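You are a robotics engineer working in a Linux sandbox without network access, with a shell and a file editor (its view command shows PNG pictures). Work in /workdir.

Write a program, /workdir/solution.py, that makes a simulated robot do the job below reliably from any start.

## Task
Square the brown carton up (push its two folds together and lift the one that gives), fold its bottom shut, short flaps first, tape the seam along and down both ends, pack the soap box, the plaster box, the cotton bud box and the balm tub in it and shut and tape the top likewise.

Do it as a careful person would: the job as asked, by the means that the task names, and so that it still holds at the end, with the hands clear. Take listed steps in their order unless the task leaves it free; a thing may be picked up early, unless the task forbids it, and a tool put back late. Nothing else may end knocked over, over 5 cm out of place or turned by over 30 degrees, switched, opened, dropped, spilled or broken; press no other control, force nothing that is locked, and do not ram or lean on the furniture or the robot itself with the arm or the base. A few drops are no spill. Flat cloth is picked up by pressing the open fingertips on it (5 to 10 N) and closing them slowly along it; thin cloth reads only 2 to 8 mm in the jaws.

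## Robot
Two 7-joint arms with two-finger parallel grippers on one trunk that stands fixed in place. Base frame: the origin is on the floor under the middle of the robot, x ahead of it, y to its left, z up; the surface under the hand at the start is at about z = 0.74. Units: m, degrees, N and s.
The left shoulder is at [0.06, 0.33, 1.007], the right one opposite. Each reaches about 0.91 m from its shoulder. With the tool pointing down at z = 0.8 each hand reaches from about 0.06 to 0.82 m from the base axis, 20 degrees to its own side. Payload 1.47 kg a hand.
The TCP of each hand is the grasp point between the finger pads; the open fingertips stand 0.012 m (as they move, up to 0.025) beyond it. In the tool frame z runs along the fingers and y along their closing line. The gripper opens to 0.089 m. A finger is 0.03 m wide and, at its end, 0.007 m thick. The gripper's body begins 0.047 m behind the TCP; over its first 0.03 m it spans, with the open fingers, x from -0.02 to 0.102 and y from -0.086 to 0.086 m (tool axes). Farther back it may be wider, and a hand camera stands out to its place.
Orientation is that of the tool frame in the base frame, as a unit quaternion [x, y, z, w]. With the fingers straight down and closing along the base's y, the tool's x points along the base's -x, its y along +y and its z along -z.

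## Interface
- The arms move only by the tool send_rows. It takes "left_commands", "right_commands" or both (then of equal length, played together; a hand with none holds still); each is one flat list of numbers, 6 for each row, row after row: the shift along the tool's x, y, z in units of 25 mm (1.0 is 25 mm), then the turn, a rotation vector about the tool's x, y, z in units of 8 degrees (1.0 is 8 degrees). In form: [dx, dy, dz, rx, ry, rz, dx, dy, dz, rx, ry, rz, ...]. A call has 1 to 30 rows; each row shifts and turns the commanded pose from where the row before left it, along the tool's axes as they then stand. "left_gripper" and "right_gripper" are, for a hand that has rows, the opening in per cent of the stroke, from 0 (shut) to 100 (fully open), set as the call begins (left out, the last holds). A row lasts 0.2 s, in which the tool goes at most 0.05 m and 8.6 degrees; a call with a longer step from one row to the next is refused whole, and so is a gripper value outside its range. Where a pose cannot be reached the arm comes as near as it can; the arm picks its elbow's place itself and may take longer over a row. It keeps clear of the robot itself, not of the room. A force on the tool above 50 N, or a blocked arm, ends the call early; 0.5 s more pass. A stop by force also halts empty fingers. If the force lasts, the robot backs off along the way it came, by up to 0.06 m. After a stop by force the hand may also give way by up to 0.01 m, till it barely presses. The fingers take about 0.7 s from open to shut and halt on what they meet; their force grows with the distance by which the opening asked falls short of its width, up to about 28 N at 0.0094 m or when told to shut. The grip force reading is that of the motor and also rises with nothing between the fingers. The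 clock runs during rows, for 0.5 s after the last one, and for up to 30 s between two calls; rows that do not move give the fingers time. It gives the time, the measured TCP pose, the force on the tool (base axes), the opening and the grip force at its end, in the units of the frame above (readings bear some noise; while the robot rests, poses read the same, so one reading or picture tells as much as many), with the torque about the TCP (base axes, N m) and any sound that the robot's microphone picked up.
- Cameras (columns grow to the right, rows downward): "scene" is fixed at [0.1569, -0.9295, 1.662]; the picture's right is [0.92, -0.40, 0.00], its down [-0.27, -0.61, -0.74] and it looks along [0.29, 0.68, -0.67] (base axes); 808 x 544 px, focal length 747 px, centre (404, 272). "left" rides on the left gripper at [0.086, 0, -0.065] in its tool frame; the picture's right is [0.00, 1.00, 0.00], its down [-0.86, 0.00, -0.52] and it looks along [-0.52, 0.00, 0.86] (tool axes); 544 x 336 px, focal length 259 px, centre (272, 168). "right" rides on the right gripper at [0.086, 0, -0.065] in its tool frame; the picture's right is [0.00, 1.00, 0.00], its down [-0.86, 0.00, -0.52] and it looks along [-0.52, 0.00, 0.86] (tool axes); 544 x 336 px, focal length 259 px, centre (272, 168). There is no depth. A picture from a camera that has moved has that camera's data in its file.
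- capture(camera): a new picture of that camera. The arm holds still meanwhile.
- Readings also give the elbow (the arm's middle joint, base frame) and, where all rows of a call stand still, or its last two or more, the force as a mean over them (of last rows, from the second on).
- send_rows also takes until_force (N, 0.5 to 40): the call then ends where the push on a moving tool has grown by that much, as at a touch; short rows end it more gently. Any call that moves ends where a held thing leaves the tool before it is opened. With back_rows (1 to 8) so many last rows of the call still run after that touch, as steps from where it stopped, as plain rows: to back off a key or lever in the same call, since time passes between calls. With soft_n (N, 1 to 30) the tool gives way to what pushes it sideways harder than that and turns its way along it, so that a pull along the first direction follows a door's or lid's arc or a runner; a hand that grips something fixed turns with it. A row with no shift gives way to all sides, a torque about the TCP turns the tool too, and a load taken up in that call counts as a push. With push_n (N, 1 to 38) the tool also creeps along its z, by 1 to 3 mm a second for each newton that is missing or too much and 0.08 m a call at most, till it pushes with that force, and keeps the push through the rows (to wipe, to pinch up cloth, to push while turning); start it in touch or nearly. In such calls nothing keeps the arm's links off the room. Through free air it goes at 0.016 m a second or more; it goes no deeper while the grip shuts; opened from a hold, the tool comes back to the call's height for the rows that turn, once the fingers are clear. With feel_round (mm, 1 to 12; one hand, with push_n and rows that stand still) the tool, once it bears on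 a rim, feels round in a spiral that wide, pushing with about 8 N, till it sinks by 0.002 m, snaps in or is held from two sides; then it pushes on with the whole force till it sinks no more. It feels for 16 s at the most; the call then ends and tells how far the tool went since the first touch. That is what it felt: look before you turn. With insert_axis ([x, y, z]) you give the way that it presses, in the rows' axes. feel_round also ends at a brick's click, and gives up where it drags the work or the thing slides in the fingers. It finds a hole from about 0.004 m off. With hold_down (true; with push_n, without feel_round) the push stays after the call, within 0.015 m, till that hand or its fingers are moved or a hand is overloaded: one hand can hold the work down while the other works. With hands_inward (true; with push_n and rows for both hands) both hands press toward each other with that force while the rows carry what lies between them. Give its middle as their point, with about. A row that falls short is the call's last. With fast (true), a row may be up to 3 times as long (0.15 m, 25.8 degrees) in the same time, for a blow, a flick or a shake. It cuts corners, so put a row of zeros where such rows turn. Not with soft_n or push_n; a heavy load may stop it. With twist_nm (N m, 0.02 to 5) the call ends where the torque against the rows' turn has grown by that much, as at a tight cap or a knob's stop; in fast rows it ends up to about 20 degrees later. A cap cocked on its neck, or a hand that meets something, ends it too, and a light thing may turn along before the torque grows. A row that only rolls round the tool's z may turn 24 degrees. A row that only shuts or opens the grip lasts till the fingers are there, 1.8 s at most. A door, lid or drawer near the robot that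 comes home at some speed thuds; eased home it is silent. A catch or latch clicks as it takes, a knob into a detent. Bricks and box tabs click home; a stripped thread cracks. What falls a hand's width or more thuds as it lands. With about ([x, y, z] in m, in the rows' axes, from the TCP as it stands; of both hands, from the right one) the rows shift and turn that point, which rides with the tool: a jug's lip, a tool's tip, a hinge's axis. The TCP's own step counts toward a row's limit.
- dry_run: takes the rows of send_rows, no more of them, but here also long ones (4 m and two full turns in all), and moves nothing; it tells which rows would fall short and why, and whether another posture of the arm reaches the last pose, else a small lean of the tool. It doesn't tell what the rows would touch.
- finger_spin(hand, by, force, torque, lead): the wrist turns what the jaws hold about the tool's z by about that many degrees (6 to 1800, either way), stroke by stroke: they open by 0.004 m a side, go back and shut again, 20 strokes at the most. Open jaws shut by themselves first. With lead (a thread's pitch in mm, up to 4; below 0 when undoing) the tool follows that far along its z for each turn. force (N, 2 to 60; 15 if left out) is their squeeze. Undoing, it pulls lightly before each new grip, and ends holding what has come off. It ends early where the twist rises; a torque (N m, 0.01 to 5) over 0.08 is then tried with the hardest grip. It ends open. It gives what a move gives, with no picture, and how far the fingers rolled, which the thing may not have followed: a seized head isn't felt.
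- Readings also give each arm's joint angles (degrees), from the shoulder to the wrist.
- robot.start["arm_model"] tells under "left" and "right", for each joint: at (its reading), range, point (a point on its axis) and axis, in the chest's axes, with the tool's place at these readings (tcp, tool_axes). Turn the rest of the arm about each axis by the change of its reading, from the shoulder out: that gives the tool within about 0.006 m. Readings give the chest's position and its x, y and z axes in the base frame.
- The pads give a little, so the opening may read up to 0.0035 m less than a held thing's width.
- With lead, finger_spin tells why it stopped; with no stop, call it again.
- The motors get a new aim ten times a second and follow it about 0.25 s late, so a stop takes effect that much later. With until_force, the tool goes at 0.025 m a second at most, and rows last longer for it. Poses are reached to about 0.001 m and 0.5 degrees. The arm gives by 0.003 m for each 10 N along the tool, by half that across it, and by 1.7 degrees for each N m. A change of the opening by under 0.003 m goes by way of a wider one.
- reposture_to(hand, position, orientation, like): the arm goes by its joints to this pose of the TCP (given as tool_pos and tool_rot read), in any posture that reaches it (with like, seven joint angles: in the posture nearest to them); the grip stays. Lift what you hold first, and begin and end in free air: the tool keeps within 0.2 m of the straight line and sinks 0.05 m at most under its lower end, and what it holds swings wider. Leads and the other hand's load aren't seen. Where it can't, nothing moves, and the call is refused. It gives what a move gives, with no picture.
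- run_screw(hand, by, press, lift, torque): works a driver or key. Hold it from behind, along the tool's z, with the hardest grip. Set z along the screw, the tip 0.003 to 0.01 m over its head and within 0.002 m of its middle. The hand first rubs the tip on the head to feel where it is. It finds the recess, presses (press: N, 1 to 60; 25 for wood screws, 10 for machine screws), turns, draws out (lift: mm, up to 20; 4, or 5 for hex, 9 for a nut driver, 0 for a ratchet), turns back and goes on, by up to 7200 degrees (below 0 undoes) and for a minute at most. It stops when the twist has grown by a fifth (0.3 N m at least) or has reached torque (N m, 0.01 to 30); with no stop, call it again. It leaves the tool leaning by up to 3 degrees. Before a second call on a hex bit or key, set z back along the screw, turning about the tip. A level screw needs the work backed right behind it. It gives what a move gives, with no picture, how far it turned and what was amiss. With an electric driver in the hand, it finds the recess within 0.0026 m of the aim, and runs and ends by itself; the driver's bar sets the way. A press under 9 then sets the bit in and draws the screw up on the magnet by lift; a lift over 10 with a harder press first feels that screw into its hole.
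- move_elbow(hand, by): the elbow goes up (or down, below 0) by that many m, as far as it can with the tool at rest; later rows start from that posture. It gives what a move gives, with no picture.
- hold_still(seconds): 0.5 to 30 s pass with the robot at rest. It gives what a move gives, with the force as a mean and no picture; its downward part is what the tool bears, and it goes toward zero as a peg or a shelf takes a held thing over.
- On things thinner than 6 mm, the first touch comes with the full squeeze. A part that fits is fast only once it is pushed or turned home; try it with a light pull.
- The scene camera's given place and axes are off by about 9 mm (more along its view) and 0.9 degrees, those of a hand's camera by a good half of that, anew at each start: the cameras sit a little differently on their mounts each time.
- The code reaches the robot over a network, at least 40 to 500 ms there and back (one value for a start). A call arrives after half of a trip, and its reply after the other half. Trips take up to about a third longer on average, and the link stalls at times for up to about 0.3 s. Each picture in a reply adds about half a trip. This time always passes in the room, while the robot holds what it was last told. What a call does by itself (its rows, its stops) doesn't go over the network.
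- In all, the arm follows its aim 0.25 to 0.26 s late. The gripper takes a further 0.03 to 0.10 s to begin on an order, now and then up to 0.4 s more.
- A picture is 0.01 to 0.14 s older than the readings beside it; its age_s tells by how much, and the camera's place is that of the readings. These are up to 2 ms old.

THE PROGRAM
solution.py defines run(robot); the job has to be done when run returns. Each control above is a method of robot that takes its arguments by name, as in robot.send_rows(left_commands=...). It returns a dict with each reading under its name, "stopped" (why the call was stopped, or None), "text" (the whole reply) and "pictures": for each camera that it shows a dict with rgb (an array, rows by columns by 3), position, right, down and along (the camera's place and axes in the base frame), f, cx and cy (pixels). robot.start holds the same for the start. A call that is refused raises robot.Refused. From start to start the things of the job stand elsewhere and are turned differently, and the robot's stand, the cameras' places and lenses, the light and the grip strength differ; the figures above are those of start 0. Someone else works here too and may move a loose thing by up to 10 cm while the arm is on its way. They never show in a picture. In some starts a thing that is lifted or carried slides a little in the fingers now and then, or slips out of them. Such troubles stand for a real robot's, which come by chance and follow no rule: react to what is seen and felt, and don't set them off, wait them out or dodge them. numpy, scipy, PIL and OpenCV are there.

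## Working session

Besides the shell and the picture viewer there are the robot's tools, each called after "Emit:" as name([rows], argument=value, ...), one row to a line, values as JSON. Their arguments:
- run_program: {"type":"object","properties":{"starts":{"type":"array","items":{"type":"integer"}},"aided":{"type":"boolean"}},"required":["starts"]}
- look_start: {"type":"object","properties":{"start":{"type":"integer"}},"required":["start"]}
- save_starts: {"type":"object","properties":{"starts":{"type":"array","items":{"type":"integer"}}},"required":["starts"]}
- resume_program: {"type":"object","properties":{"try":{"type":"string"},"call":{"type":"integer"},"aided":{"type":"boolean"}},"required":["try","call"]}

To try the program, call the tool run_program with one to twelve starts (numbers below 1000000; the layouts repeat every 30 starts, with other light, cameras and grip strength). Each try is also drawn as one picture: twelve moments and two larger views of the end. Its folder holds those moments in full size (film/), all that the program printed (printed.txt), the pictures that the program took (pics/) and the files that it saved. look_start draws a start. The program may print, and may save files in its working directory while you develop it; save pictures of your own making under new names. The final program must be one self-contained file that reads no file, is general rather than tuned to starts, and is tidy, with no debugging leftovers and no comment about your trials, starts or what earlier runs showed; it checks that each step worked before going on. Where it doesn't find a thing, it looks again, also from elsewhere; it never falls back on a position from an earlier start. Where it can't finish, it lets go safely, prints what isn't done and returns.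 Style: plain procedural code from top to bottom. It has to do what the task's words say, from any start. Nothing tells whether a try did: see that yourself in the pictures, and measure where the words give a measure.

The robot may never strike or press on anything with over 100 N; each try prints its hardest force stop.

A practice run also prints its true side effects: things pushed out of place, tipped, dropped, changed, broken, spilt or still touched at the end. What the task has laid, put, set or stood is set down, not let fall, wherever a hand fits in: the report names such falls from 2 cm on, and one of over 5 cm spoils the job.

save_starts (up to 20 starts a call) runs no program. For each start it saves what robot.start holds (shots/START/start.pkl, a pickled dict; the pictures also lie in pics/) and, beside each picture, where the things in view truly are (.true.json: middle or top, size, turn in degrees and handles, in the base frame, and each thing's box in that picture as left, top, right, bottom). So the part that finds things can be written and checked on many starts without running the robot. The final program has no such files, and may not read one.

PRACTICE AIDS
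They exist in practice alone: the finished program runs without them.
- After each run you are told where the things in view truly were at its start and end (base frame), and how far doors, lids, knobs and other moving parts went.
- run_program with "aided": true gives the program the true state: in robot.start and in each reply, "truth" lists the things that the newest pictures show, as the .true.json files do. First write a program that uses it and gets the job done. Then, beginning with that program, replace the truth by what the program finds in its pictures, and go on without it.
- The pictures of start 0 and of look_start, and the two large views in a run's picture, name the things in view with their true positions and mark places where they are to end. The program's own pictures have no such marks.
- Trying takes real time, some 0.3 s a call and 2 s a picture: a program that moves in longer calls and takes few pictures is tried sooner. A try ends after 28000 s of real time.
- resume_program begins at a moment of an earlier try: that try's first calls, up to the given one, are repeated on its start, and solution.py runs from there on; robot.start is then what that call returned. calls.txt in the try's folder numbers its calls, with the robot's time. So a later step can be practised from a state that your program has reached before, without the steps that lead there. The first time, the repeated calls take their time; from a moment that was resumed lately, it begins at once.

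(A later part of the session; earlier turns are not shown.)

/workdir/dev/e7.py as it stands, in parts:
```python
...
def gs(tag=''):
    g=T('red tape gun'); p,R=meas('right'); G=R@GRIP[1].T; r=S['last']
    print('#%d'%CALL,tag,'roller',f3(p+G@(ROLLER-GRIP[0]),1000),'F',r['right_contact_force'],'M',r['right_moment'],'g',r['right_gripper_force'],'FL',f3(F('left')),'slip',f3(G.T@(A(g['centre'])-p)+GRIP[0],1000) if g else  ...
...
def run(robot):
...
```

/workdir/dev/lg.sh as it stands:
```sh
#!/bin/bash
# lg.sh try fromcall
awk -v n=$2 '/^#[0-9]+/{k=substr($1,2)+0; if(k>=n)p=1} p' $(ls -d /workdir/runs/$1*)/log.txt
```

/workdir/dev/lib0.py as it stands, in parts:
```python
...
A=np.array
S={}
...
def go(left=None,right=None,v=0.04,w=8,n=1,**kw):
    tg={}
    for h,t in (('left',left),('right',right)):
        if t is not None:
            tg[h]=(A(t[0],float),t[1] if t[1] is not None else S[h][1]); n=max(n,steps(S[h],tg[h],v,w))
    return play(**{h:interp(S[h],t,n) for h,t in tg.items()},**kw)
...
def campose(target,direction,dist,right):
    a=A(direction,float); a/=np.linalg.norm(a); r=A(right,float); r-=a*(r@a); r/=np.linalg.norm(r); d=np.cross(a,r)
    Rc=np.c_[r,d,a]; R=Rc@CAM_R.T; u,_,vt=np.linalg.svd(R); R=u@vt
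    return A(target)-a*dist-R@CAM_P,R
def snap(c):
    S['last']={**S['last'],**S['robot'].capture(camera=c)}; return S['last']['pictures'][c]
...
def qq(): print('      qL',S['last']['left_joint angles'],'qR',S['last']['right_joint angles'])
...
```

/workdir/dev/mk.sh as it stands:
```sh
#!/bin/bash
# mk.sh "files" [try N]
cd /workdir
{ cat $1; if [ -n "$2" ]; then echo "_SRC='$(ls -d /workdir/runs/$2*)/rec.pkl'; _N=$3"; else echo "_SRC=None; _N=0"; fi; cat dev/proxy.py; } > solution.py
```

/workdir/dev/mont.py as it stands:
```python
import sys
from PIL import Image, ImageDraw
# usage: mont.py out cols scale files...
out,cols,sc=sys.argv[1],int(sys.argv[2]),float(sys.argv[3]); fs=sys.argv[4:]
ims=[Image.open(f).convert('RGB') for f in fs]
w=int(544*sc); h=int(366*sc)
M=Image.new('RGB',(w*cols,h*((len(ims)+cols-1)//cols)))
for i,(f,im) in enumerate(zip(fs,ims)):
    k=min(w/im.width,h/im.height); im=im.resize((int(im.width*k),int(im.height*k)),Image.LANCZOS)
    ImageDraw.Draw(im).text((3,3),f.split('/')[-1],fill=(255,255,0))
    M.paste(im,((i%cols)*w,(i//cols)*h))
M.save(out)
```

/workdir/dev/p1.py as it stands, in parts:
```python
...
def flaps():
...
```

Emit:
resume_program(try="032_start5", call=94, aided=true)

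```text
start 5: the program ran to its end; ended at 237 s after 10 calls; force stops 0; side effects: tape gun is still touched; picture: runs/033_start5/film.png
truly, at the start (base frame, m): brown carton middle [0.571, -0.005, 0.742], turned -90.0 degrees; soap box middle [0.524, 0.305, 0.761], turned -90.0 degrees; brown carton inside top [0.526, -0.005, 0.818], turned -90.0 degrees; plaster box middle [0.524, 0.215, 0.759], turned -90.0 degrees; cotton bud box middle [0.646, 0.305, 0.763], turned -90.0 degrees; balm tub middle [0.646, 0.215, 0.762], turned -90.0 degrees; brown carton back bottom flap middle [0.482, -0.155, 0.751], turned to 0.0 degrees (shut 90.0, open 0.0); brown carton right bottom flap middle [0.486, -0.19, 0.744], turned to -0.0 degrees (shut 90.0, open 0.0); brown carton front bottom flap middle [0.482, -0.005, 0.742], turned to 0.0 degrees (shut 90.0, open 0.0); brown carton left bottom flap middle [0.486, 0.03, 0.748], turned to 0.0 degrees (shut 90.0, open 0.0); brown carton back wall middle [0.571, -0.155, 0.751], turned to 178.0 degrees (shut 90.0, open 0.0); brown carton right wall middle [0.571, -0.19, 0.744], turned to 2.0 degrees (shut 90.0, open 0.0); goods board middle [0.586, 0.26, 0.744], turned -90.0 degrees; brown carton left wall middle [0.571, 0.03, 0.748], turned to 2.0 degrees (shut 90.0, open 0.0); brown carton back top flap middle [0.66, -0.155, 0.751], turned to 0.0 degrees (shut 90.0, open 0.0); brown carton right top flap middle [0.656, -0.19, 0.744], turned to -0.0 degrees (shut 90.0, open 0.0)
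truly, at the end (base frame, m): brown carton middle [0.478, -0.07, 0.866], turned -88.0 degrees; soap box middle [0.524, 0.305, 0.761], turned -90.0 degrees; brown carton inside top [0.554, -0.067, 0.911], turned -88.0 degrees; plaster box middle [0.524, 0.215, 0.759], turned -90.0 degrees; cotton bud box middle [0.646, 0.305, 0.763], turned -90.0 degrees; balm tub middle [0.646, 0.215, 0.762], turned -90.0 degrees; red tape gun middle [0.558, -0.13, 1.073], turned -81.0 degrees; brown carton left bottom flap middle [0.551, 0.006, 0.913], turned to 90.2 degrees (shut 90.0, open 0.0); brown carton back bottom flap middle [0.593, -0.067, 0.917], turned to 90.3 degrees (shut 90.0, open 0.0); brown carton front bottom flap middle [0.516, -0.069, 0.917], turned to 90.3 degrees (shut 90.0, open 0.0); brown carton right bottom flap middle [0.558, -0.141, 0.913], turned to 90.2 degrees (shut 90.0, open 0.0); brown carton back wall middle [0.631, -0.065, 0.866], turned to 90.6 degrees (shut 90.0, open 0.0); brown carton right wall middle [0.559, -0.179, 0.866], turned to 89.4 degrees (shut 90.0, open 0.0); brown carton back top flap middle [0.632, -0.065, 0.778], turned to -0.7 degrees (shut 90.0, open 0.0); brown carton front top flap middle [0.479, -0.07, 0.778], turned to 1.8 degrees (shut 90.0, open 0.0); brown carton right top flap middle [0.559, -0.179, 0.782], turned to 0.0 degrees (shut 90.0, open 0.0)
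truly, parts that move: brown carton back bottom flap turns from 90 (shut) to 0 (open) degrees: 0 at the start, 0 to 90.3 on the way, 90.3 at the end; brown carton right bottom flap turns from 90 (shut) to 0 (open) degrees: -0 at the start, -0 to 90.2 on the way, 90.2 at the end; brown carton front bottom flap turns from 90 (shut) to 0 (open) degrees: 0 at the start, 0 to 90.3 on the way, 90.3 at the end; brown carton left bottom flap turns from 90 (shut) to 0 (open) degrees: 0 at the start, 0 to 90.2 on the way, 90.2 at the end; brown carton back wall turns from 90 (shut) to 0 (open) degrees: 178 at the start, 90.6 to 178 on the way, 90.6 at the end; brown carton right wall turns from 90 (shut) to 0 (open) degrees: 2 at the start, 2 to 89.4 on the way, 89.4 at the end; brown carton left wall turns from 90 (shut) to 0 (open) degrees: 2 at the start, 2 to 89.4 on the way, 89.4 at the end; brown carton back top flap turns from 90 (shut) to 0 (open) degrees: 0 at the start, -1.2 to 0 on the way, -0.7 at the end
```

```bash
cd /workdir; R=$(ls runs | tail -1); echo $R; dev/lg.sh $R 95 | grep -v "  box" | cut -c1-190; python dev/mont.py tmp/m.png 2 1 $(ls runs/$R/pics/*.png | tail -2)
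```

```text
033_start5
#95 s-0.117 h0.002 roller 557,-189,920 F [-0.4, -2.7, -4.1] M [-0.56, 0.03, 0.01] g 22.6 FL 1,2,11 slip 3,1,-7 C[0.477,-0.07,0.866] y-88 t9  
#95  t=224 L[559,6,946] e[3,2,9] F[1,2,11] C[0.477,-0.07,0.866] y-88 t90 G[0.565,-0.233,1.061] y-48 t93 bb:90 fb:90 ft:2 lb:90 rb:90 W89.3 
#96 s-0.113 h0.008 roller 556,-182,928 F [1.1, -1.7, -1.1] M [-0.31, 0.06, 0.02] g 22.9 FL 0,3,12 slip 3,1,-7 C[0.477,-0.07,0.866] y-88 t9  heard: rip
#96  t=225 L[559,6,946] e[3,2,9] F[0,3,12] C[0.477,-0.07,0.866] y-88 t90 G[0.564,-0.227,1.069] y-43 t93 bb:90 fb:90 ft:2 lb:90 rb:90 W89.3 
#97 s-0.100 h0.008 roller 557,-179,928 F [-0.2, -6.5, 0.8] M [-1.16, 0.0, -0.01] g 23.5 FL 1,2,12 slip 2,2,-7 C[0.477,-0.07,0.866] y-88 t9  
#97  t=226 L[559,6,946] e[3,2,9] F[1,2,12] C[0.477,-0.07,0.866] y-88 t90 G[0.564,-0.221,1.071] y-58 t93 bb:90 fb:90 ft:2 lb:90 rb:90 W89.3 
#98 s-0.080 h0.008 roller 559,-165,930 F [0.5, -8.0, 3.4] M [-1.71, -0.29, -0.1] g 27.4 FL 1,2,12 slip 2,6,-7 C[0.477,-0.07,0.866] y-88 t9  
#98  t=228 L[559,6,946] e[3,2,9] F[1,2,12] C[0.477,-0.07,0.866] y-88 t90 G[0.565,-0.209,1.074] y-70 t93 bb:90 fb:90 ft:2 lb:90 rb:90 W89.3 
#99 s-0.050 h0.008 roller 555,-113,933 F [-0.7, -0.4, 5.1] M [0.3, 0.11, 0.02] g 27.2 FL 1,2,12 slip 4,-1,-4 C[0.477,-0.07,0.866] y-88 t9  heard: snap, rip
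#99  t=231 L[559,6,946] e[2,2,9] F[1,2,12] C[0.477,-0.07,0.866] y-88 t90 G[0.559,-0.16,1.072] y-90 t90 bb:90 fb:90 ft:2 lb:90 rb:90 W89.4 
#100 s-0.020 h0.008 roller 555,-84,933 F [-0.3, -0.6, 5.7] M [0.06, 0.06, 0.01] g 27.1 FL 0,2,12 slip 3,0,-3 C[0.477,-0.07,0.866] y-88 t9  heard: rip
#100  t=233 L[559,6,946] e[2,2,9] F[0,2,12] C[0.477,-0.07,0.866] y-88 t90 G[0.558,-0.131,1.073] y-94 t90 bb:90 fb:90 ft:2 lb:90 rb:90 W89.4 
#102 left off t=235 L[557,4,956] e[-0,0,-1] F[-0,0,-0] R[559,-112,1150] e[-1,2,6] F[-1,-1,5] C[0.477,-0.07,0.866] y-88 t90 G[0.559,-0.13,1.073] y-87 t90 bb:90 bt:-1 fb:90 ft:2 lb:90 rb:90 W8
#104  t=237 L[556,9,1056] e[1,2,2] F[0,0,0] R[558,-112,1150] e[-1,2,6] F[0,-1,5] C[0.478,-0.07,0.866] y-88 t90 G[0.558,-0.13,1.073] y-81 t90 bb:90 bt:-1 fb:90 ft:2 lb:90 rb:90 W89.4 
      qL [19.6, 13.2, 6.5, 91.0, 21.9, 66.6, 108.8] qR [11.3, -15.4, 15.9, 121.0, -29.2, 34.9, -135.1]
```

View /workdir/tmp/m.png

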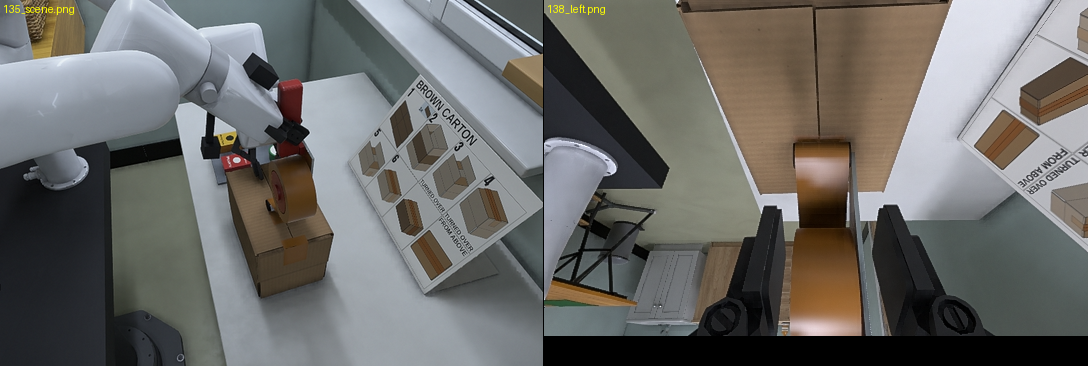

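```bash
cd /workdir; python - <<'E'
from PIL import Image
a=Image.open('runs/033_start5/pics/135_scene.png').crop((330,230,520,450)).resize((760,880),Image.LANCZOS)
b=Image.open('runs/033_start5/pics/138_left.png').crop((200,110,360,300)).resize((741,880),Image.LANCZOS)
m=Image.new('RGB',(1501,880)); m.paste(a,(0,0)); m.paste(b,(760,0)); m.save('tmp/m.png')
E
ls runs/033_start5/film; cat runs/033_start5/printed.txt | tail -5
```

```text
00_177s.png
01_188s.png
02_188s.png
03_199s.png
04_199s.png
05_211s.png
06_211s.png
07_222s.png
08_222s.png
09_233s.png
10_233s.png
11_237s.png
```

View /workdir/tmp/m.png

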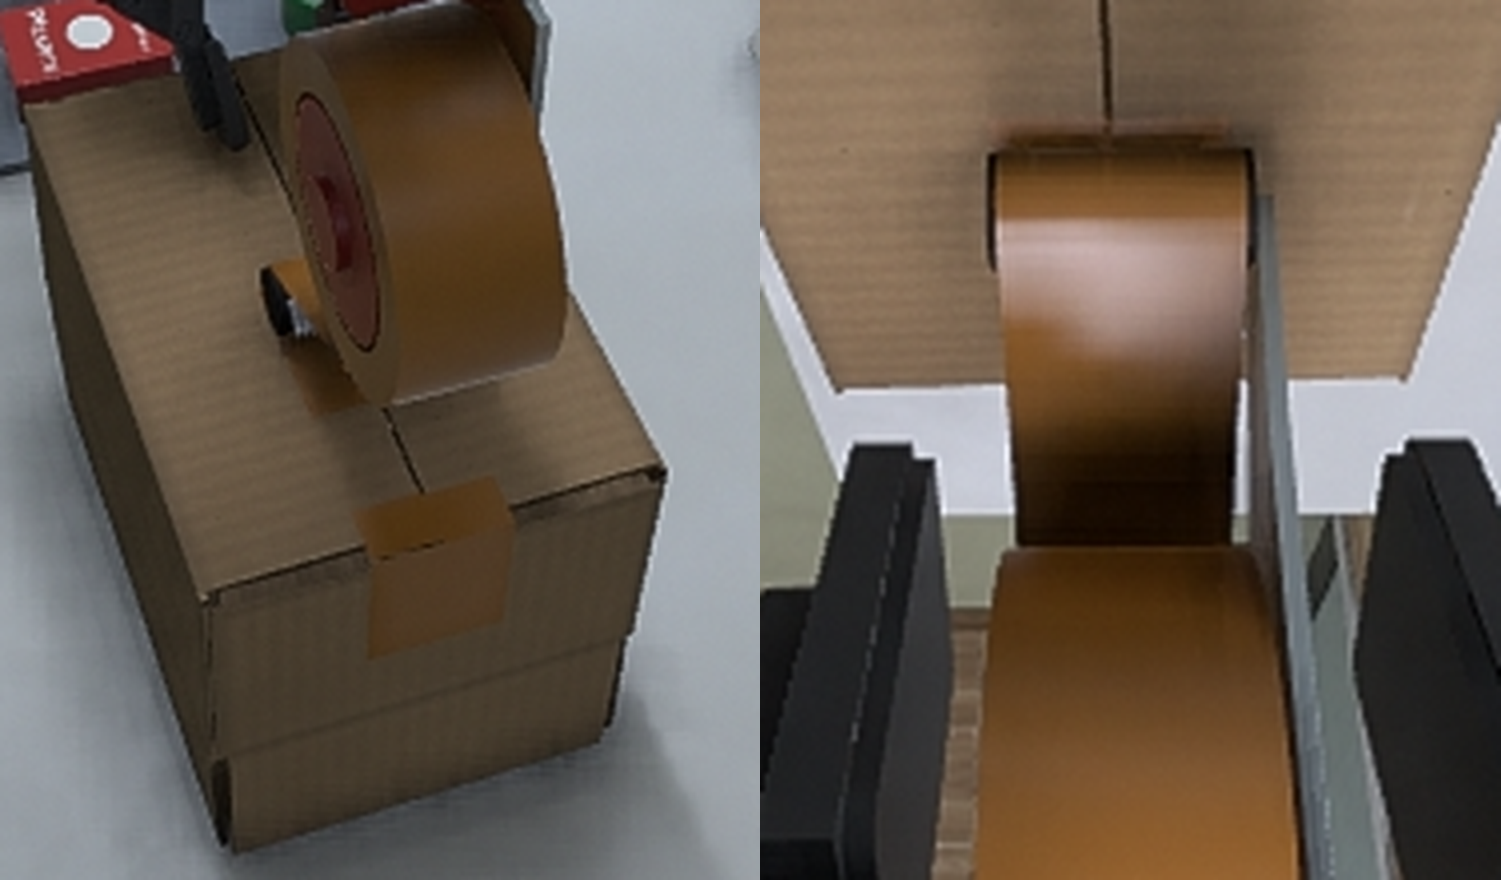

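```bash
cd /workdir
cat >> dev/e7.py <<'E'
    go(left=campose(top+u*0.11+Z*-0.01,[0.45,-1,-0.25],0.30,[0.9,0.45,0]),v=0.03,lg=100); snap('left'); qq()
    for s,h in ((0.02,0.012),(0.06,0.012),(0.10,0.012),(0.115,0.012),(0.135,0.012),(0.17,0.012)):
        go(right=gp(s,h,85),v=0.005); gs('s%.3f h%.3f'%(s,h))
    snap('left'); snap('scene')
    for s,h in ((0.17,-0.005),(0.17,-0.02),(0.17,-0.03),(0.17,-0.04)):
        go(right=gp(s,h,85),v=0.004); gs('s%.3f h%.3f'%(s,h))
    snap('left')
    go(right=gp(0.20,-0.04,85),v=0.004); gs('pull'); snap('left')
    go(right=gp(0.20,0.06,85),v=0.01); gs('up'); snap('left'); snap('scene')
E
dev/mk.sh "dev/lib0.py dev/p1.py dev/e7.py" 033 105
```

```text
(no output)
```

Emit:
resume_program(try="033_start5", call=104, aided=true)

```text
start 5: the program ran to its end; ended at 237 s after 0 calls; force stops 0; side effects: tape gun is still touched; picture: runs/034_start5/film.png
truly, at the start (base frame, m): brown carton middle [0.571, -0.005, 0.742], turned -90.0 degrees; soap box middle [0.524, 0.305, 0.761], turned -90.0 degrees; brown carton inside top [0.526, -0.005, 0.818], turned -90.0 degrees; plaster box middle [0.524, 0.215, 0.759], turned -90.0 degrees; cotton bud box middle [0.646, 0.305, 0.763], turned -90.0 degrees; balm tub middle [0.646, 0.215, 0.762], turned -90.0 degrees; brown carton back bottom flap middle [0.482, -0.155, 0.751], turned to 0.0 degrees (shut 90.0, open 0.0); brown carton right bottom flap middle [0.486, -0.19, 0.744], turned to -0.0 degrees (shut 90.0, open 0.0); brown carton front bottom flap middle [0.482, -0.005, 0.742], turned to 0.0 degrees (shut 90.0, open 0.0); brown carton left bottom flap middle [0.486, 0.03, 0.748], turned to 0.0 degrees (shut 90.0, open 0.0); brown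 carton back wall middle [0.571, -0.155, 0.751], turned to 178.0 degrees (shut 90.0, open 0.0); brown carton right wall middle [0.571, -0.19, 0.744], turned to 2.0 degrees (shut 90.0, open 0.0); goods board middle [0.586, 0.26, 0.744], turned -90.0 degrees; brown carton left wall middle [0.571, 0.03, 0.748], turned to 2.0 degrees (shut 90.0, open 0.0); brown carton back top flap middle [0.66, -0.155, 0.751], turned to 0.0 degrees (shut 90.0, open 0.0); brown carton right top flap middle [0.656, -0.19, 0.744], turned to -0.0 degrees (shut 90.0, open 0.0)
truly, at the end (base frame, m): brown carton middle [0.478, -0.07, 0.866], turned -88.0 degrees; soap box middle [0.524, 0.305, 0.761], turned -90.0 degrees; brown carton inside top [0.554, -0.067, 0.911], turned -88.0 degrees; plaster box middle [0.524, 0.215, 0.759], turned -90.0 degrees; cotton bud box middle [0.646, 0.305, 0.763], turned -90.0 degrees; balm tub middle [0.646, 0.215, 0.762], turned -90.0 degrees; red tape gun middle [0.558, -0.13, 1.073], turned -81.0 degrees; brown carton left bottom flap middle [0.551, 0.006, 0.913], turned to 90.2 degrees (shut 90.0, open 0.0); brown carton back bottom flap middle [0.593, -0.067, 0.917], turned to 90.3 degrees (shut 90.0, open 0.0); brown carton front bottom flap middle [0.516, -0.069, 0.917], turned to 90.3 degrees (shut 90.0, open 0.0); brown carton right bottom flap middle [0.558, -0.141, 0.913], turned to 90.2 degrees (shut 90.0, open 0.0); brown carton back wall middle [0.631, -0.065, 0.866], turned to 90.6 degrees (shut 90.0, open 0.0); brown carton right wall middle [0.559, -0.179, 0.866], turned to 89.4 degrees (shut 90.0, open 0.0); brown carton back top flap middle [0.632, -0.065, 0.778], turned to -0.7 degrees (shut 90.0, open 0.0); brown carton front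 top flap middle [0.479, -0.07, 0.778], turned to 1.8 degrees (shut 90.0, open 0.0); brown carton right top flap middle [0.559, -0.179, 0.782], turned to 0.0 degrees (shut 90.0, open 0.0)
truly, parts that move: brown carton back bottom flap turns from 90 (shut) to 0 (open) degrees: 0 at the start, 0 to 90.3 on the way, 90.3 at the end; brown carton right bottom flap turns from 90 (shut) to 0 (open) degrees: -0 at the start, -0 to 90.2 on the way, 90.2 at the end; brown carton front bottom flap turns from 90 (shut) to 0 (open) degrees: 0 at the start, 0 to 90.3 on the way, 90.3 at the end; brown carton left bottom flap turns from 90 (shut) to 0 (open) degrees: 0 at the start, 0 to 90.2 on the way, 90.2 at the end; brown carton back wall turns from 90 (shut) to 0 (open) degrees: 178 at the start, 90.6 to 178 on the way, 90.6 at the end; brown carton right wall turns from 90 (shut) to 0 (open) degrees: 2 at the start, 2 to 89.4 on the way, 89.4 at the end; brown carton left wall turns from 90 (shut) to 0 (open) degrees: 2 at the start, 2 to 89.4 on the way, 89.4 at the end; brown carton back top flap turns from 90 (shut) to 0 (open) degrees: 0 at the start, -0.7 to 0 on the way, -0.7 at the end
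Traceback (most recent call last):
  File "solution.py", line 338, in run
    try: _run(_Proxy(robot,_SRC,_N))
         ~~~~^^^^^^^^^^^^^^^^^^^^^^^
  File "solution.py", line 296, in run
    go(left=campose(top+u*0.11+Z*-0.01,[0.45,-1,-0.25],0.30,[0.9,0.45,0]),v=0.03,lg=100); snap('left'); qq()
    ~~^^^^^^^^^^^^^^^^^^^^^^^^^^^^^^^^^^^^^^^^^^^^^^^^^^^^^^^^^^^^^^^^^^^^^^^^^^^^^^^^^^
  File "solution.py", line 55, in go
    return play(**{h:interp(S[h],t,n) for h,t in tg.items()},**kw)
  File "solution.py", line 40, in play
    S['last']=S['robot'].send_rows(**a); st=S['last']['stopped']
              ~~~~~~~~~~~~~~~~~~~~^^^^^
  File "solution.py", line 324, in call
    nm,k,rep=s.old[s.i-1]
             ~~~~~^^^^^^^
IndexError: list index out of range
```

```bash
cd /workdir; R=$(ls runs | tail -1); echo $R; dev/lg.sh $R 104 | grep -v "  box" | cut -c1-190; python dev/mont.py tmp/m.png 2 1 $(ls runs/$R/pics/*.png | tail -6)
```

```text
034_start5
#104  t=237 L[556,9,1056] e[1,2,2] F[0,0,0] R[558,-112,1150] e[-1,2,6] F[0,-1,5] C[0.478,-0.07,0.866] y-88 t90 G[0.558,-0.13,1.073] y-81 t90 bb:90 bt:-1 fb:90 ft:2 lb:90 rb:90 W89.4 
      qL [19.6, 13.2, 6.5, 91.0, 21.9, 66.6, 108.8] qR [11.3, -15.4, 15.9, 121.0, -29.2, 34.9, -135.1]
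```

View /workdir/tmp/m.png

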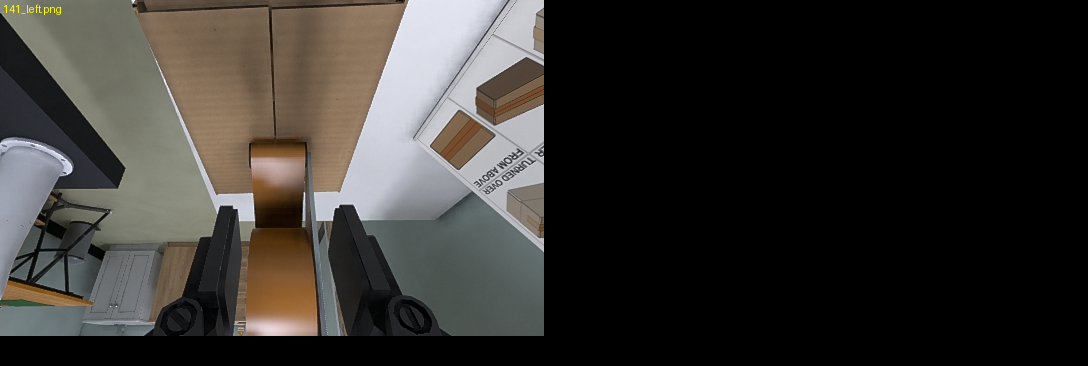

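```bash
cd /workdir; sed -i 's/    go(left=campose(top+u\*0.11+Z\*-0.01,\[0.45,-1,-0.25\],0.30,\[0.9,0.45,0\]),v=0.03,lg=100); snap(.left.); qq()/    go(left=(S["left"][0]+[-0.05,0.22,0],None),lg=100); swing("left",campose(top+u*0.12,[0.75,-1,-0.15],0.33,[-1,-0.75,0]),30,50,-130); snap("left"); qq()/' dev/e7.py; tail -12 dev/e7.py | head -4; dev/mk.sh "dev/lib0.py dev/p1.py dev/e7.py" 033 104
cat > dev/sh.sh <<'E'
#!/bin/bash
# sh.sh fromcall npics [cols] [scale]  : log of newest run + montage of its last pictures
cd /workdir; R=$(ls runs | tail -1); echo $R; dev/lg.sh $R $1 | grep -v "  box" | cut -c1-200
[ -n "$2" ] && python dev/mont.py tmp/m.png ${3:-2} ${4:-1} $(ls runs/$R/pics/*.png | tail -$2)
E
chmod +x dev/sh.sh
```

```text
    snap('scene')
    go(left=(S['left'][0]+[0,0.0,0.02],None),v=0.004); pb('left off')
    go(left=campose(top+u*-0.05,[0,-1,-0.7],0.28,X),v=0.03); snap('left'); pb(); qq()
    go(left=(S["left"][0]+[-0.05,0.22,0],None),lg=100); swing("left",campose(top+u*0.12,[0.75,-1,-0.15],0.33,[-1,-0.75,0]),30,50,-130); snap("left"); qq()
```

Emit:
resume_program(try="033_start5", call=104, aided=true)

```text
start 5: the program ran to its end; ended at 241 s after 2 calls; force stops 0; side effects: tape gun is still touched; picture: runs/035_start5/film.png
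truly, at the start (base frame, m): brown carton middle [0.571, -0.005, 0.742], turned -90.0 degrees; soap box middle [0.524, 0.305, 0.761], turned -90.0 degrees; brown carton inside top [0.526, -0.005, 0.818], turned -90.0 degrees; plaster box middle [0.524, 0.215, 0.759], turned -90.0 degrees; cotton bud box middle [0.646, 0.305, 0.763], turned -90.0 degrees; balm tub middle [0.646, 0.215, 0.762], turned -90.0 degrees; brown carton back bottom flap middle [0.482, -0.155, 0.751], turned to 0.0 degrees (shut 90.0, open 0.0); brown carton right bottom flap middle [0.486, -0.19, 0.744], turned to -0.0 degrees (shut 90.0, open 0.0); brown carton front bottom flap middle [0.482, -0.005, 0.742], turned to 0.0 degrees (shut 90.0, open 0.0); brown carton left bottom flap middle [0.486, 0.03, 0.748], turned to 0.0 degrees (shut 90.0, open 0.0); brown carton back wall middle [0.571, -0.155, 0.751], turned to 178.0 degrees (shut 90.0, open 0.0); brown carton right wall middle [0.571, -0.19, 0.744], turned to 2.0 degrees (shut 90.0, open 0.0); goods board middle [0.586, 0.26, 0.744], turned -90.0 degrees; brown carton left wall middle [0.571, 0.03, 0.748], turned to 2.0 degrees (shut 90.0, open 0.0); brown carton back top flap middle [0.66, -0.155, 0.751], turned to 0.0 degrees (shut 90.0, open 0.0); brown carton right top flap middle [0.656, -0.19, 0.744], turned to -0.0 degrees (shut 90.0, open 0.0)
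truly, at the end (base frame, m): brown carton middle [0.478, -0.07, 0.866], turned -88.0 degrees; soap box middle [0.524, 0.305, 0.761], turned -90.0 degrees; brown carton inside top [0.554, -0.067, 0.911], turned -88.0 degrees; plaster box middle [0.524, 0.215, 0.759], turned -90.0 degrees; cotton bud box middle [0.646, 0.305, 0.763], turned -90.0 degrees; balm tub middle [0.646, 0.215, 0.762], turned -90.0 degrees; red tape gun middle [0.558, -0.13, 1.073], turned -81.0 degrees; brown carton right bottom flap middle [0.558, -0.141, 0.913], turned to 90.2 degrees (shut 90.0, open 0.0); brown carton back bottom flap middle [0.593, -0.067, 0.917], turned to 90.3 degrees (shut 90.0, open 0.0); brown carton front bottom flap middle [0.516, -0.069, 0.917], turned to 90.3 degrees (shut 90.0, open 0.0); brown carton left bottom flap middle [0.551, 0.006, 0.913], turned to 90.2 degrees (shut 90.0, open 0.0); brown carton right wall middle [0.559, -0.179, 0.866], turned to 89.4 degrees (shut 90.0, open 0.0); brown carton back wall middle [0.631, -0.065, 0.866], turned to 90.6 degrees (shut 90.0, open 0.0); goods board middle [0.586, 0.26, 0.744], turned -90.0 degrees; brown carton right top flap middle [0.559, -0.179, 0.782], turned to 0.0 degrees (shut 90.0, open 0.0); brown carton back top flap middle [0.632, -0.065, 0.778], turned to -0.7 degrees (shut 90.0, open 0.0)
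truly, parts that move: brown carton back bottom flap turns from 90 (shut) to 0 (open) degrees: 0 at the start, 0 to 90.3 on the way, 90.3 at the end; brown carton right bottom flap turns from 90 (shut) to 0 (open) degrees: -0 at the start, -0 to 90.2 on the way, 90.2 at the end; brown carton front bottom flap turns from 90 (shut) to 0 (open) degrees: 0 at the start, 0 to 90.3 on the way, 90.3 at the end; brown carton left bottom flap turns from 90 (shut) to 0 (open) degrees: 0 at the start, 0 to 90.2 on the way, 90.2 at the end; brown carton back wall turns from 90 (shut) to 0 (open) degrees: 178 at the start, 90.6 to 178 on the way, 90.6 at the end; brown carton right wall turns from 90 (shut) to 0 (open) degrees: 2 at the start, 2 to 89.4 on the way, 89.4 at the end; brown carton left wall turns from 90 (shut) to 0 (open) degrees: 2 at the start, 2 to 2 on the way, 2 at the end; brown carton back top flap turns from 90 (shut) to 0 (open) degrees: 0 at the start, -0.7 to 0 on the way, -0.7 at the end
ft=(S["left"][0]+[-0.05,0.22,0],None),lg=100); swing("left",campose(top+u*0.12,[0.75,-1,-0.15],0.33,[-1,-0.75,0]),30,50,-130); snap("left"); qq()
                                                        ~~~~~^^^^^^^^^^^^^^^^^^^^^^^^^^^^^^^^^^^^^^^^^^^^^^^^^^^^^^^^^^^^^^^^^^^^^^^^^
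  File "solution.py", line 159, in swing
    repo(h,pose,q)
    ~~~~^^^^^^^^^^
  File "solution.py", line 106, in repo
    S['last']=S['robot'].reposture_to(hand=h,position=[float(x) for x in t[0]],orientation=[float(x) for x in Rot.from_matrix(t[1]).as_quat()],**kw); S[h]=t
              ~~~~~~~~~~~~~~~~~~~~~~~^^^^^^^^^^^^^^^^^^^^^^^^^^^^^^^^^^^^^^^^^^^^^^^^^^^^^^^^^^^^^^^^^^^^^^^^^^^^^^^^^^^^^^^^^^^^^^^^^^^^^^^^^^^^^^^
  File "solution.py", line 333, in call
    if isinstance(rep,tuple): raise s.Refused(rep[1])
                              ^^^^^^^^^^^^^^^^^^^^^^^
Refused: it found no way there; nothing moved
```

```bash
cd /workdir; dev/sh.sh 105 6
```

```text
035_start5
```

View /workdir/tmp/m.png

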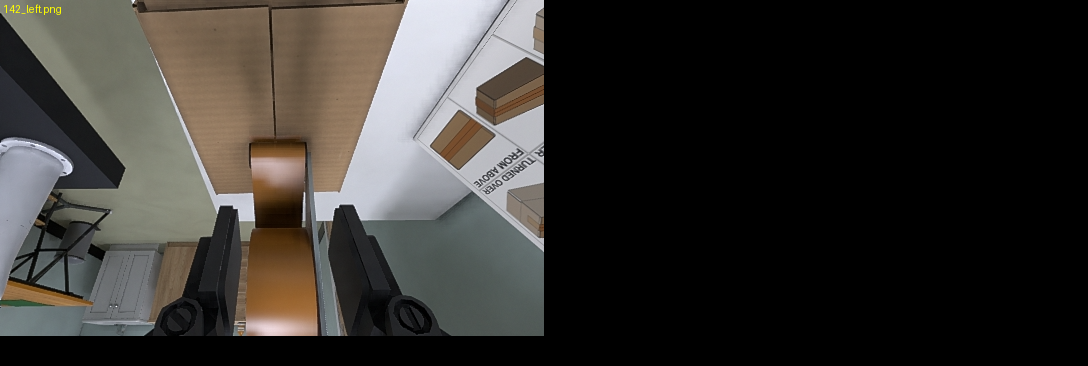

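```bash
cd /workdir; python - <<'E'
import re
s=open('dev/e7.py').read()
a=s.index('    go(left=(S["left"][0]+[-0.05'); b=s.index('\n',a)
s=s[:a]+"    go(left=campose(top+u*0.12,[0.0,-1,-0.4],0.38,X),lg=100); snap('left'); qq()"+s[b:]
open('dev/e7.py','w').write(s)
E
dev/mk.sh "dev/lib0.py dev/p1.py dev/e7.py" 033 104
```

```text
(no output)
```

Emit:
resume_program(try="033_start5", call=104, aided=true)

```text
start 5: the program ran to its end; ended at 269 s after 20 calls; force stops 0; side effects: tape gun is still touched; picture: runs/036_start5/film.png
truly, at the start (base frame, m): brown carton middle [0.571, -0.005, 0.742], turned -90.0 degrees; soap box middle [0.524, 0.305, 0.761], turned -90.0 degrees; brown carton inside top [0.526, -0.005, 0.818], turned -90.0 degrees; plaster box middle [0.524, 0.215, 0.759], turned -90.0 degrees; cotton bud box middle [0.646, 0.305, 0.763], turned -90.0 degrees; balm tub middle [0.646, 0.215, 0.762], turned -90.0 degrees; brown carton back bottom flap middle [0.482, -0.155, 0.751], turned to 0.0 degrees (shut 90.0, open 0.0); brown carton right bottom flap middle [0.486, -0.19, 0.744], turned to -0.0 degrees (shut 90.0, open 0.0); brown carton front bottom flap middle [0.482, -0.005, 0.742], turned to 0.0 degrees (shut 90.0, open 0.0); brown carton left bottom flap middle [0.486, 0.03, 0.748], turned to 0.0 degrees (shut 90.0, open 0.0); brown carton back wall middle [0.571, -0.155, 0.751], turned to 178.0 degrees (shut 90.0, open 0.0); brown carton right wall middle [0.571, -0.19, 0.744], turned to 2.0 degrees (shut 90.0, open 0.0); goods board middle [0.586, 0.26, 0.744], turned -90.0 degrees; brown carton left wall middle [0.571, 0.03, 0.748], turned to 2.0 degrees (shut 90.0, open 0.0); brown carton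 back top flap middle [0.66, -0.155, 0.751], turned to 0.0 degrees (shut 90.0, open 0.0); brown carton right top flap middle [0.656, -0.19, 0.744], turned to -0.0 degrees (shut 90.0, open 0.0)
truly, at the end (base frame, m): brown carton middle [0.478, -0.073, 0.866], turned -88.0 degrees; soap box middle [0.524, 0.305, 0.761], turned -90.0 degrees; brown carton inside top [0.555, -0.07, 0.911], turned -88.0 degrees; plaster box middle [0.524, 0.215, 0.759], turned -90.0 degrees; cotton bud box middle [0.646, 0.305, 0.763], turned -90.0 degrees; balm tub middle [0.646, 0.215, 0.762], turned -90.0 degrees; red tape gun middle [0.554, 0.093, 1.12], turned -95.0 degrees; brown carton left bottom flap middle [0.551, 0.003, 0.913], turned to 90.0 degrees (shut 90.0, open 0.0); goods board middle [0.586, 0.26, 0.744], turned -90.0 degrees; brown carton left wall middle [0.55, 0.041, 0.866], turned to 89.4 degrees (shut 90.0, open 0.0); brown carton back bottom flap middle [0.593, -0.07, 0.917], turned to 90.3 degrees (shut 90.0, open 0.0); brown carton front bottom flap middle [0.516, -0.072, 0.917], turned to 90.3 degrees (shut 90.0, open 0.0); brown carton left top flap middle [0.55, 0.041, 0.782], turned to -0.0 degrees (shut 90.0, open 0.0); brown carton right bottom flap middle [0.558, -0.144, 0.913], turned to 90.0 degrees (shut 90.0, open 0.0); brown carton back wall middle [0.632, -0.068, 0.866], turned to 90.6 degrees (shut 90.0, open 0.0); brown carton right wall middle [0.56, -0.183, 0.866], turned to 89.4 degrees (shut 90.0, open 0.0)
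truly, parts that move: brown carton back bottom flap turns from 90 (shut) to 0 (open) degrees: 0 at the start, 0 to 90.3 on the way, 90.3 at the end; brown carton right bottom flap turns from 90 (shut) to 0 (open) degrees: -0 at the start, -0 to 90.2 on the way, 90 at the end; brown carton front bottom flap turns from 90 (shut) to 0 (open) degrees: 0 at the start, 0 to 90.3 on the way, 90.3 at the end; brown carton left bottom flap turns from 90 (shut) to 0 (open) degrees: 0 at the start, 0 to 90.2 on the way, 90 at the end; brown carton back wall turns from 90 (shut) to 0 (open) degrees: 178 at the start, 90.6 to 178 on the way, 90.6 at the end; brown carton right wall turns from 90 (shut) to 0 (open) degrees: 2 at the start, 2 to 89.4 on the way, 89.4 at the end; brown carton left wall turns from 90 (shut) to 0 (open) degrees: 2 at the start, 2 to 89.4 on the way, 89.4 at the end; brown carton back top flap turns from 90 (shut) to 0 (open) degrees: 0 at the start, -0.7 to 0 on the way, -0.5 at the end
```

```bash
cd /workdir; dev/sh.sh 105 6
```

```text
036_start5
#107 s0.020 h0.012 roller 554,-45,933 F [0.5, -0.1, 2.8] M [0.12, -0.04, 0.0] g 27.1 FL -0,1,1 slip 3,1,-3 C[0.478,-0.07,0.866] y-88 t9  heard: rip, rip
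#108 s0.060 h0.012 roller 554,-6,933 F [0.6, -1.1, 4.4] M [0.0, -0.08, 0.0] g 27.8 FL -1,0,-0 slip 3,0,-3 C[0.478,-0.07,0.866] y-88 t9  heard: rip
#109 s0.100 h0.012 roller 553,33,933 F [-0.3, -0.1, 2.0] M [0.05, -0.02, 0.01] g 27.0 FL 0,-1,0 slip 3,-1,-3 C[0.478,-0.07,0.866] y-88 t9  heard: rip
#110 s0.115 h0.012 roller 553,47,932 F [-0.1, -0.5, -3.8] M [0.15, -0.01, -0.01] g 27.6 FL -0,-1,-0 slip 3,0,-3 C[0.478,-0.073,0.866] y-88 t  
#111 s0.135 h0.012 roller 551,68,932 F [-0.3, -1.0, -3.8] M [0.12, 0.0, -0.02] g 27.1 FL 1,1,1 slip 3,1,-4 C[0.478,-0.073,0.866] y-88 t  
#112 s0.170 h0.012 roller 552,102,932 F [0.5, 0.7, -3.6] M [0.09, 0.02, 0.01] g 26.6 FL 0,-0,-1 slip 3,0,-3 C[0.478,-0.073,0.866] y-88 t  
#115 s0.170 h-0.005 roller 551,102,915 F [-0.2, -0.1, -4.3] M [0.13, -0.02, -0.01] g 27.2 FL -1,1,1 slip 3,1,-3 C[0.478,-0.073,0.866] y-88 t  
#116 s0.170 h-0.020 roller 550,102,899 F [0.2, 0.0, -3.9] M [0.14, 0.0, -0.01] g 27.2 FL 0,0,-1 slip 3,0,-3 C[0.478,-0.073,0.866] y-88 t  
#117 s0.170 h-0.030 roller 551,102,889 F [0.1, 0.2, -4.8] M [0.12, 0.01, 0.01] g 27.4 FL -0,0,1 slip 3,-1,-3 C[0.478,-0.073,0.866] y-88 t  
#118 s0.170 h-0.040 roller 551,102,879 F [0.1, -0.2, -3.9] M [0.12, 0.05, 0.02] g 27.0 FL -1,-0,-0 slip 3,-0,-4 C[0.478,-0.073,0.866] y-88 t  
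#120 pull roller 550,132,879 F [-0.2, -0.3, -4.3] M [0.12, 0.0, 0.03] g 26.9 FL 0,1,-0 slip 3,-0,-3 C[0.478,-0.073,0.866] y-88 t  heard: snap
#122 up roller 550,131,977 F [0.2, 0.8, -3.8] M [0.13, 0.01, 0.01] g 27.6 FL -0,0,0 slip 3,1,-3 C[0.478,-0.073,0.866] y-88 t  
```

View /workdir/tmp/m.png

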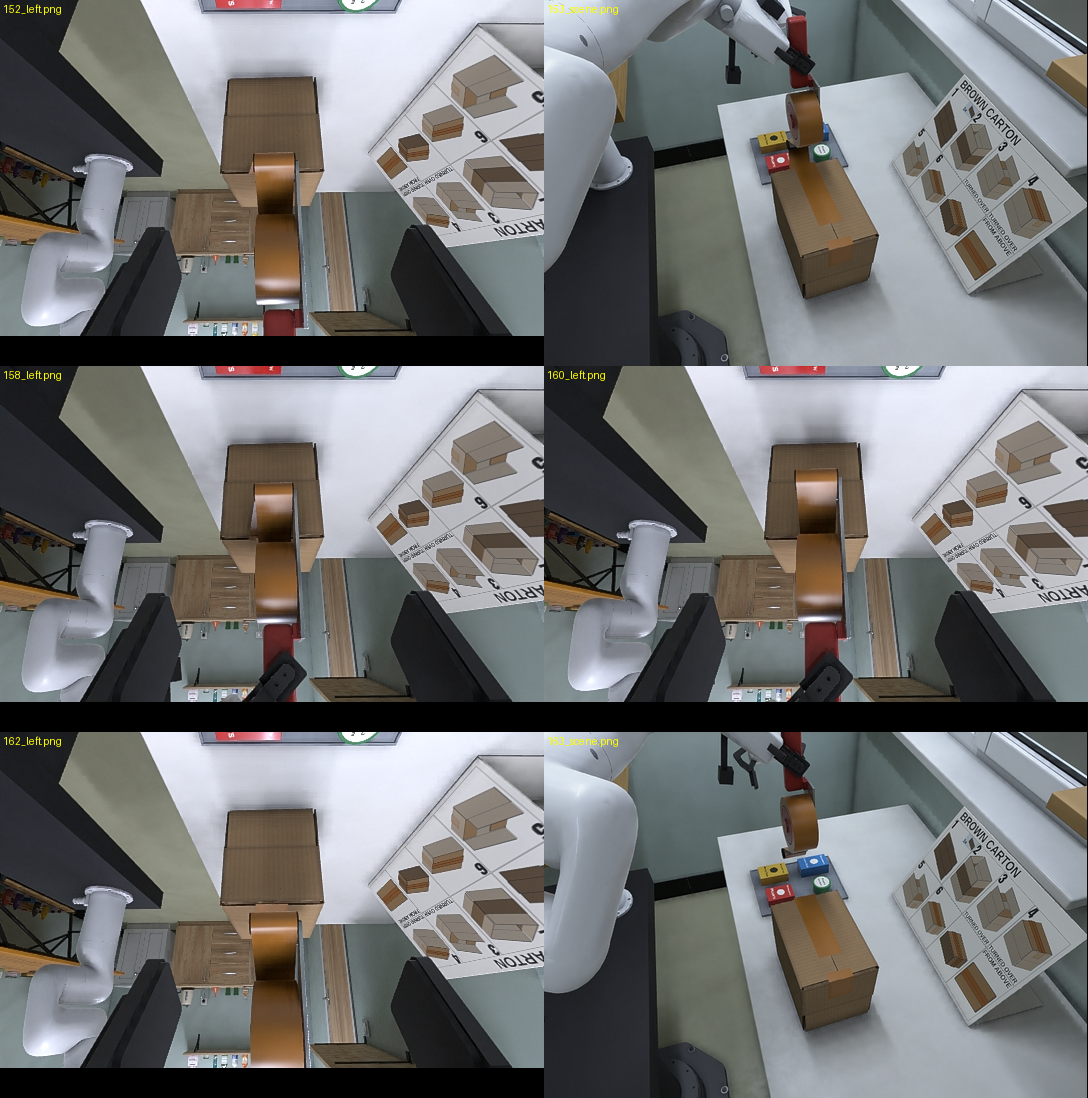

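```bash
cd /workdir
python - <<'E'
s=open('dev/e7.py').read()
a=s.index("    go(left=campose(top+u*0.12")
s=s[:a]+'''    go(left=(A([0.45,0.56,1.15]),None),lg=100); qq()
    for s,h,b in ((0.02,0.012,75),(0.06,0.012,55),(0.09,0.012,40),(0.105,0.012,40),(0.115,0.012,40),(0.122,0.010,40),(0.125,0.004,40),(0.124,-0.004,40),(0.122,-0.012,40),(0.120,-0.024,40),(0.118,-0.036,40),(0.116,-0.048,40)):
        go(right=gp(s,h,b),v=0.004,w=3); gs('s%.3f h%.3f'%(s,h))
    qq(); snap('scene')
    for b in (45,50,55,60):
        go(right=gp(s,h,b),v=0.004,w=2); gs('b%d'%b)
    go(right=gp(s+0.03,h,b),v=0.004); gs('out');go(right=gp(s+0.06,h+0.1,80),v=0.01); gs('up')
    go(right=gp(-0.1,0.1,88)); go(left=campose(top+u*0.12,[0.0,-1,-0.4],0.30,X)); snap('left'); snap('scene')
'''
open('dev/e7.py','w').write(s)
E
dev/mk.sh "dev/lib0.py dev/p1.py dev/e7.py" 033 104
```

```text
(no output)
```

Emit:
resume_program(try="033_start5", call=104, aided=true)

```text
start 5: the program ran to its end; ended at 289 s after 24 calls; force stops 0; side effects: tape gun is still touched; picture: runs/037_start5/film.png
truly, at the start (base frame, m): brown carton middle [0.571, -0.005, 0.742], turned -90.0 degrees; soap box middle [0.524, 0.305, 0.761], turned -90.0 degrees; brown carton inside top [0.526, -0.005, 0.818], turned -90.0 degrees; plaster box middle [0.524, 0.215, 0.759], turned -90.0 degrees; cotton bud box middle [0.646, 0.305, 0.763], turned -90.0 degrees; balm tub middle [0.646, 0.215, 0.762], turned -90.0 degrees; brown carton back bottom flap middle [0.482, -0.155, 0.751], turned to 0.0 degrees (shut 90.0, open 0.0); brown carton right bottom flap middle [0.486, -0.19, 0.744], turned to -0.0 degrees (shut 90.0, open 0.0); brown carton front bottom flap middle [0.482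, -0.005, 0.742], turned to 0.0 degrees (shut 90.0, open 0.0); brown carton left bottom flap middle [0.486, 0.03, 0.748], turned to 0.0 degrees (shut 90.0, open 0.0); brown carton back wall middle [0.571, -0.155, 0.751], turned to 178.0 degrees (shut 90.0, open 0.0); brown carton right wall middle [0.571, -0.19, 0.744], turned to 2.0 degrees (shut 90.0, open 0.0); goods board middle [0.586, 0.26, 0.744], turned -90.0 degrees; brown carton left wall middle [0.571, 0.03, 0.748], turned to 2.0 degrees (shut 90.0, open 0.0); brown carton back top flap middle [0.66, -0.155, 0.751], turned to 0.0 degrees (shut 90.0, open 0.0); brown carton right top flap middle [0.656, -0.19, 0.744], turned to -0.0 degrees (shut 90.0, open 0.0)
truly, at the end (base frame, m): brown carton middle [0.478, -0.07, 0.866], turned -88.0 degrees; soap box middle [0.524, 0.305, 0.761], turned -90.0 degrees; brown carton inside top [0.555, -0.067, 0.911], turned -88.0 degrees; plaster box middle [0.524, 0.215, 0.759], turned -90.0 degrees; cotton bud box middle [0.646, 0.305, 0.763], turned -90.0 degrees; red tape gun middle [0.546, -0.143, 1.231], turned -110.0 degrees; brown carton left wall middle [0.55, 0.044, 0.866], turned to 89.4 degrees (shut 90.0, open 0.0); brown carton left bottom flap middle [0.551, 0.006, 0.913], turned to 90.0 degrees (shut 90.0, open 0.0); goods board middle [0.586, 0.26, 0.744], turned -90.0 degrees; brown carton left top flap middle [0.55, 0.044, 0.782], turned to -0.0 degrees (shut 90.0, open 0.0); brown carton back bottom flap middle [0.593, -0.067, 0.917], turned to 90.2 degrees (shut 90.0, open 0.0); brown carton front bottom flap middle [0.516, -0.069, 0.917], turned to 90.3 degrees (shut 90.0, open 0.0); brown carton back wall middle [0.632, -0.065, 0.866], turned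 to 90.6 degrees (shut 90.0, open 0.0); brown carton right bottom flap middle [0.558, -0.141, 0.913], turned to 90.0 degrees (shut 90.0, open 0.0); brown carton back top flap middle [0.632, -0.065, 0.778], turned to -0.4 degrees (shut 90.0, open 0.0); brown carton front top flap middle [0.479, -0.07, 0.778], turned to 1.4 degrees (shut 90.0, open 0.0)
truly, parts that move: brown carton back bottom flap turns from 90 (shut) to 0 (open) degrees: 0 at the start, 0 to 90.3 on the way, 90.2 at the end; brown carton right bottom flap turns from 90 (shut) to 0 (open) degrees: -0 at the start, -0 to 90.2 on the way, 90 at the end; brown carton front bottom flap turns from 90 (shut) to 0 (open) degrees: 0 at the start, 0 to 90.3 on the way, 90.3 at the end; brown carton left bottom flap turns from 90 (shut) to 0 (open) degrees: 0 at the start, 0 to 90.2 on the way, 90 at the end; brown carton back wall turns from 90 (shut) to 0 (open) degrees: 178 at the start, 90.6 to 178 on the way, 90.6 at the end; brown carton right wall turns from 90 (shut) to 0 (open) degrees: 2 at the start, 2 to 89.4 on the way, 89.4 at the end; brown carton left wall turns from 90 (shut) to 0 (open) degrees: 2 at the start, 2 to 89.4 on the way, 89.4 at the end; brown carton back top flap turns from 90 (shut) to 0 (open) degrees: 0 at the start, -0.7 to 0.2 on the way, -0.4 at the end
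```

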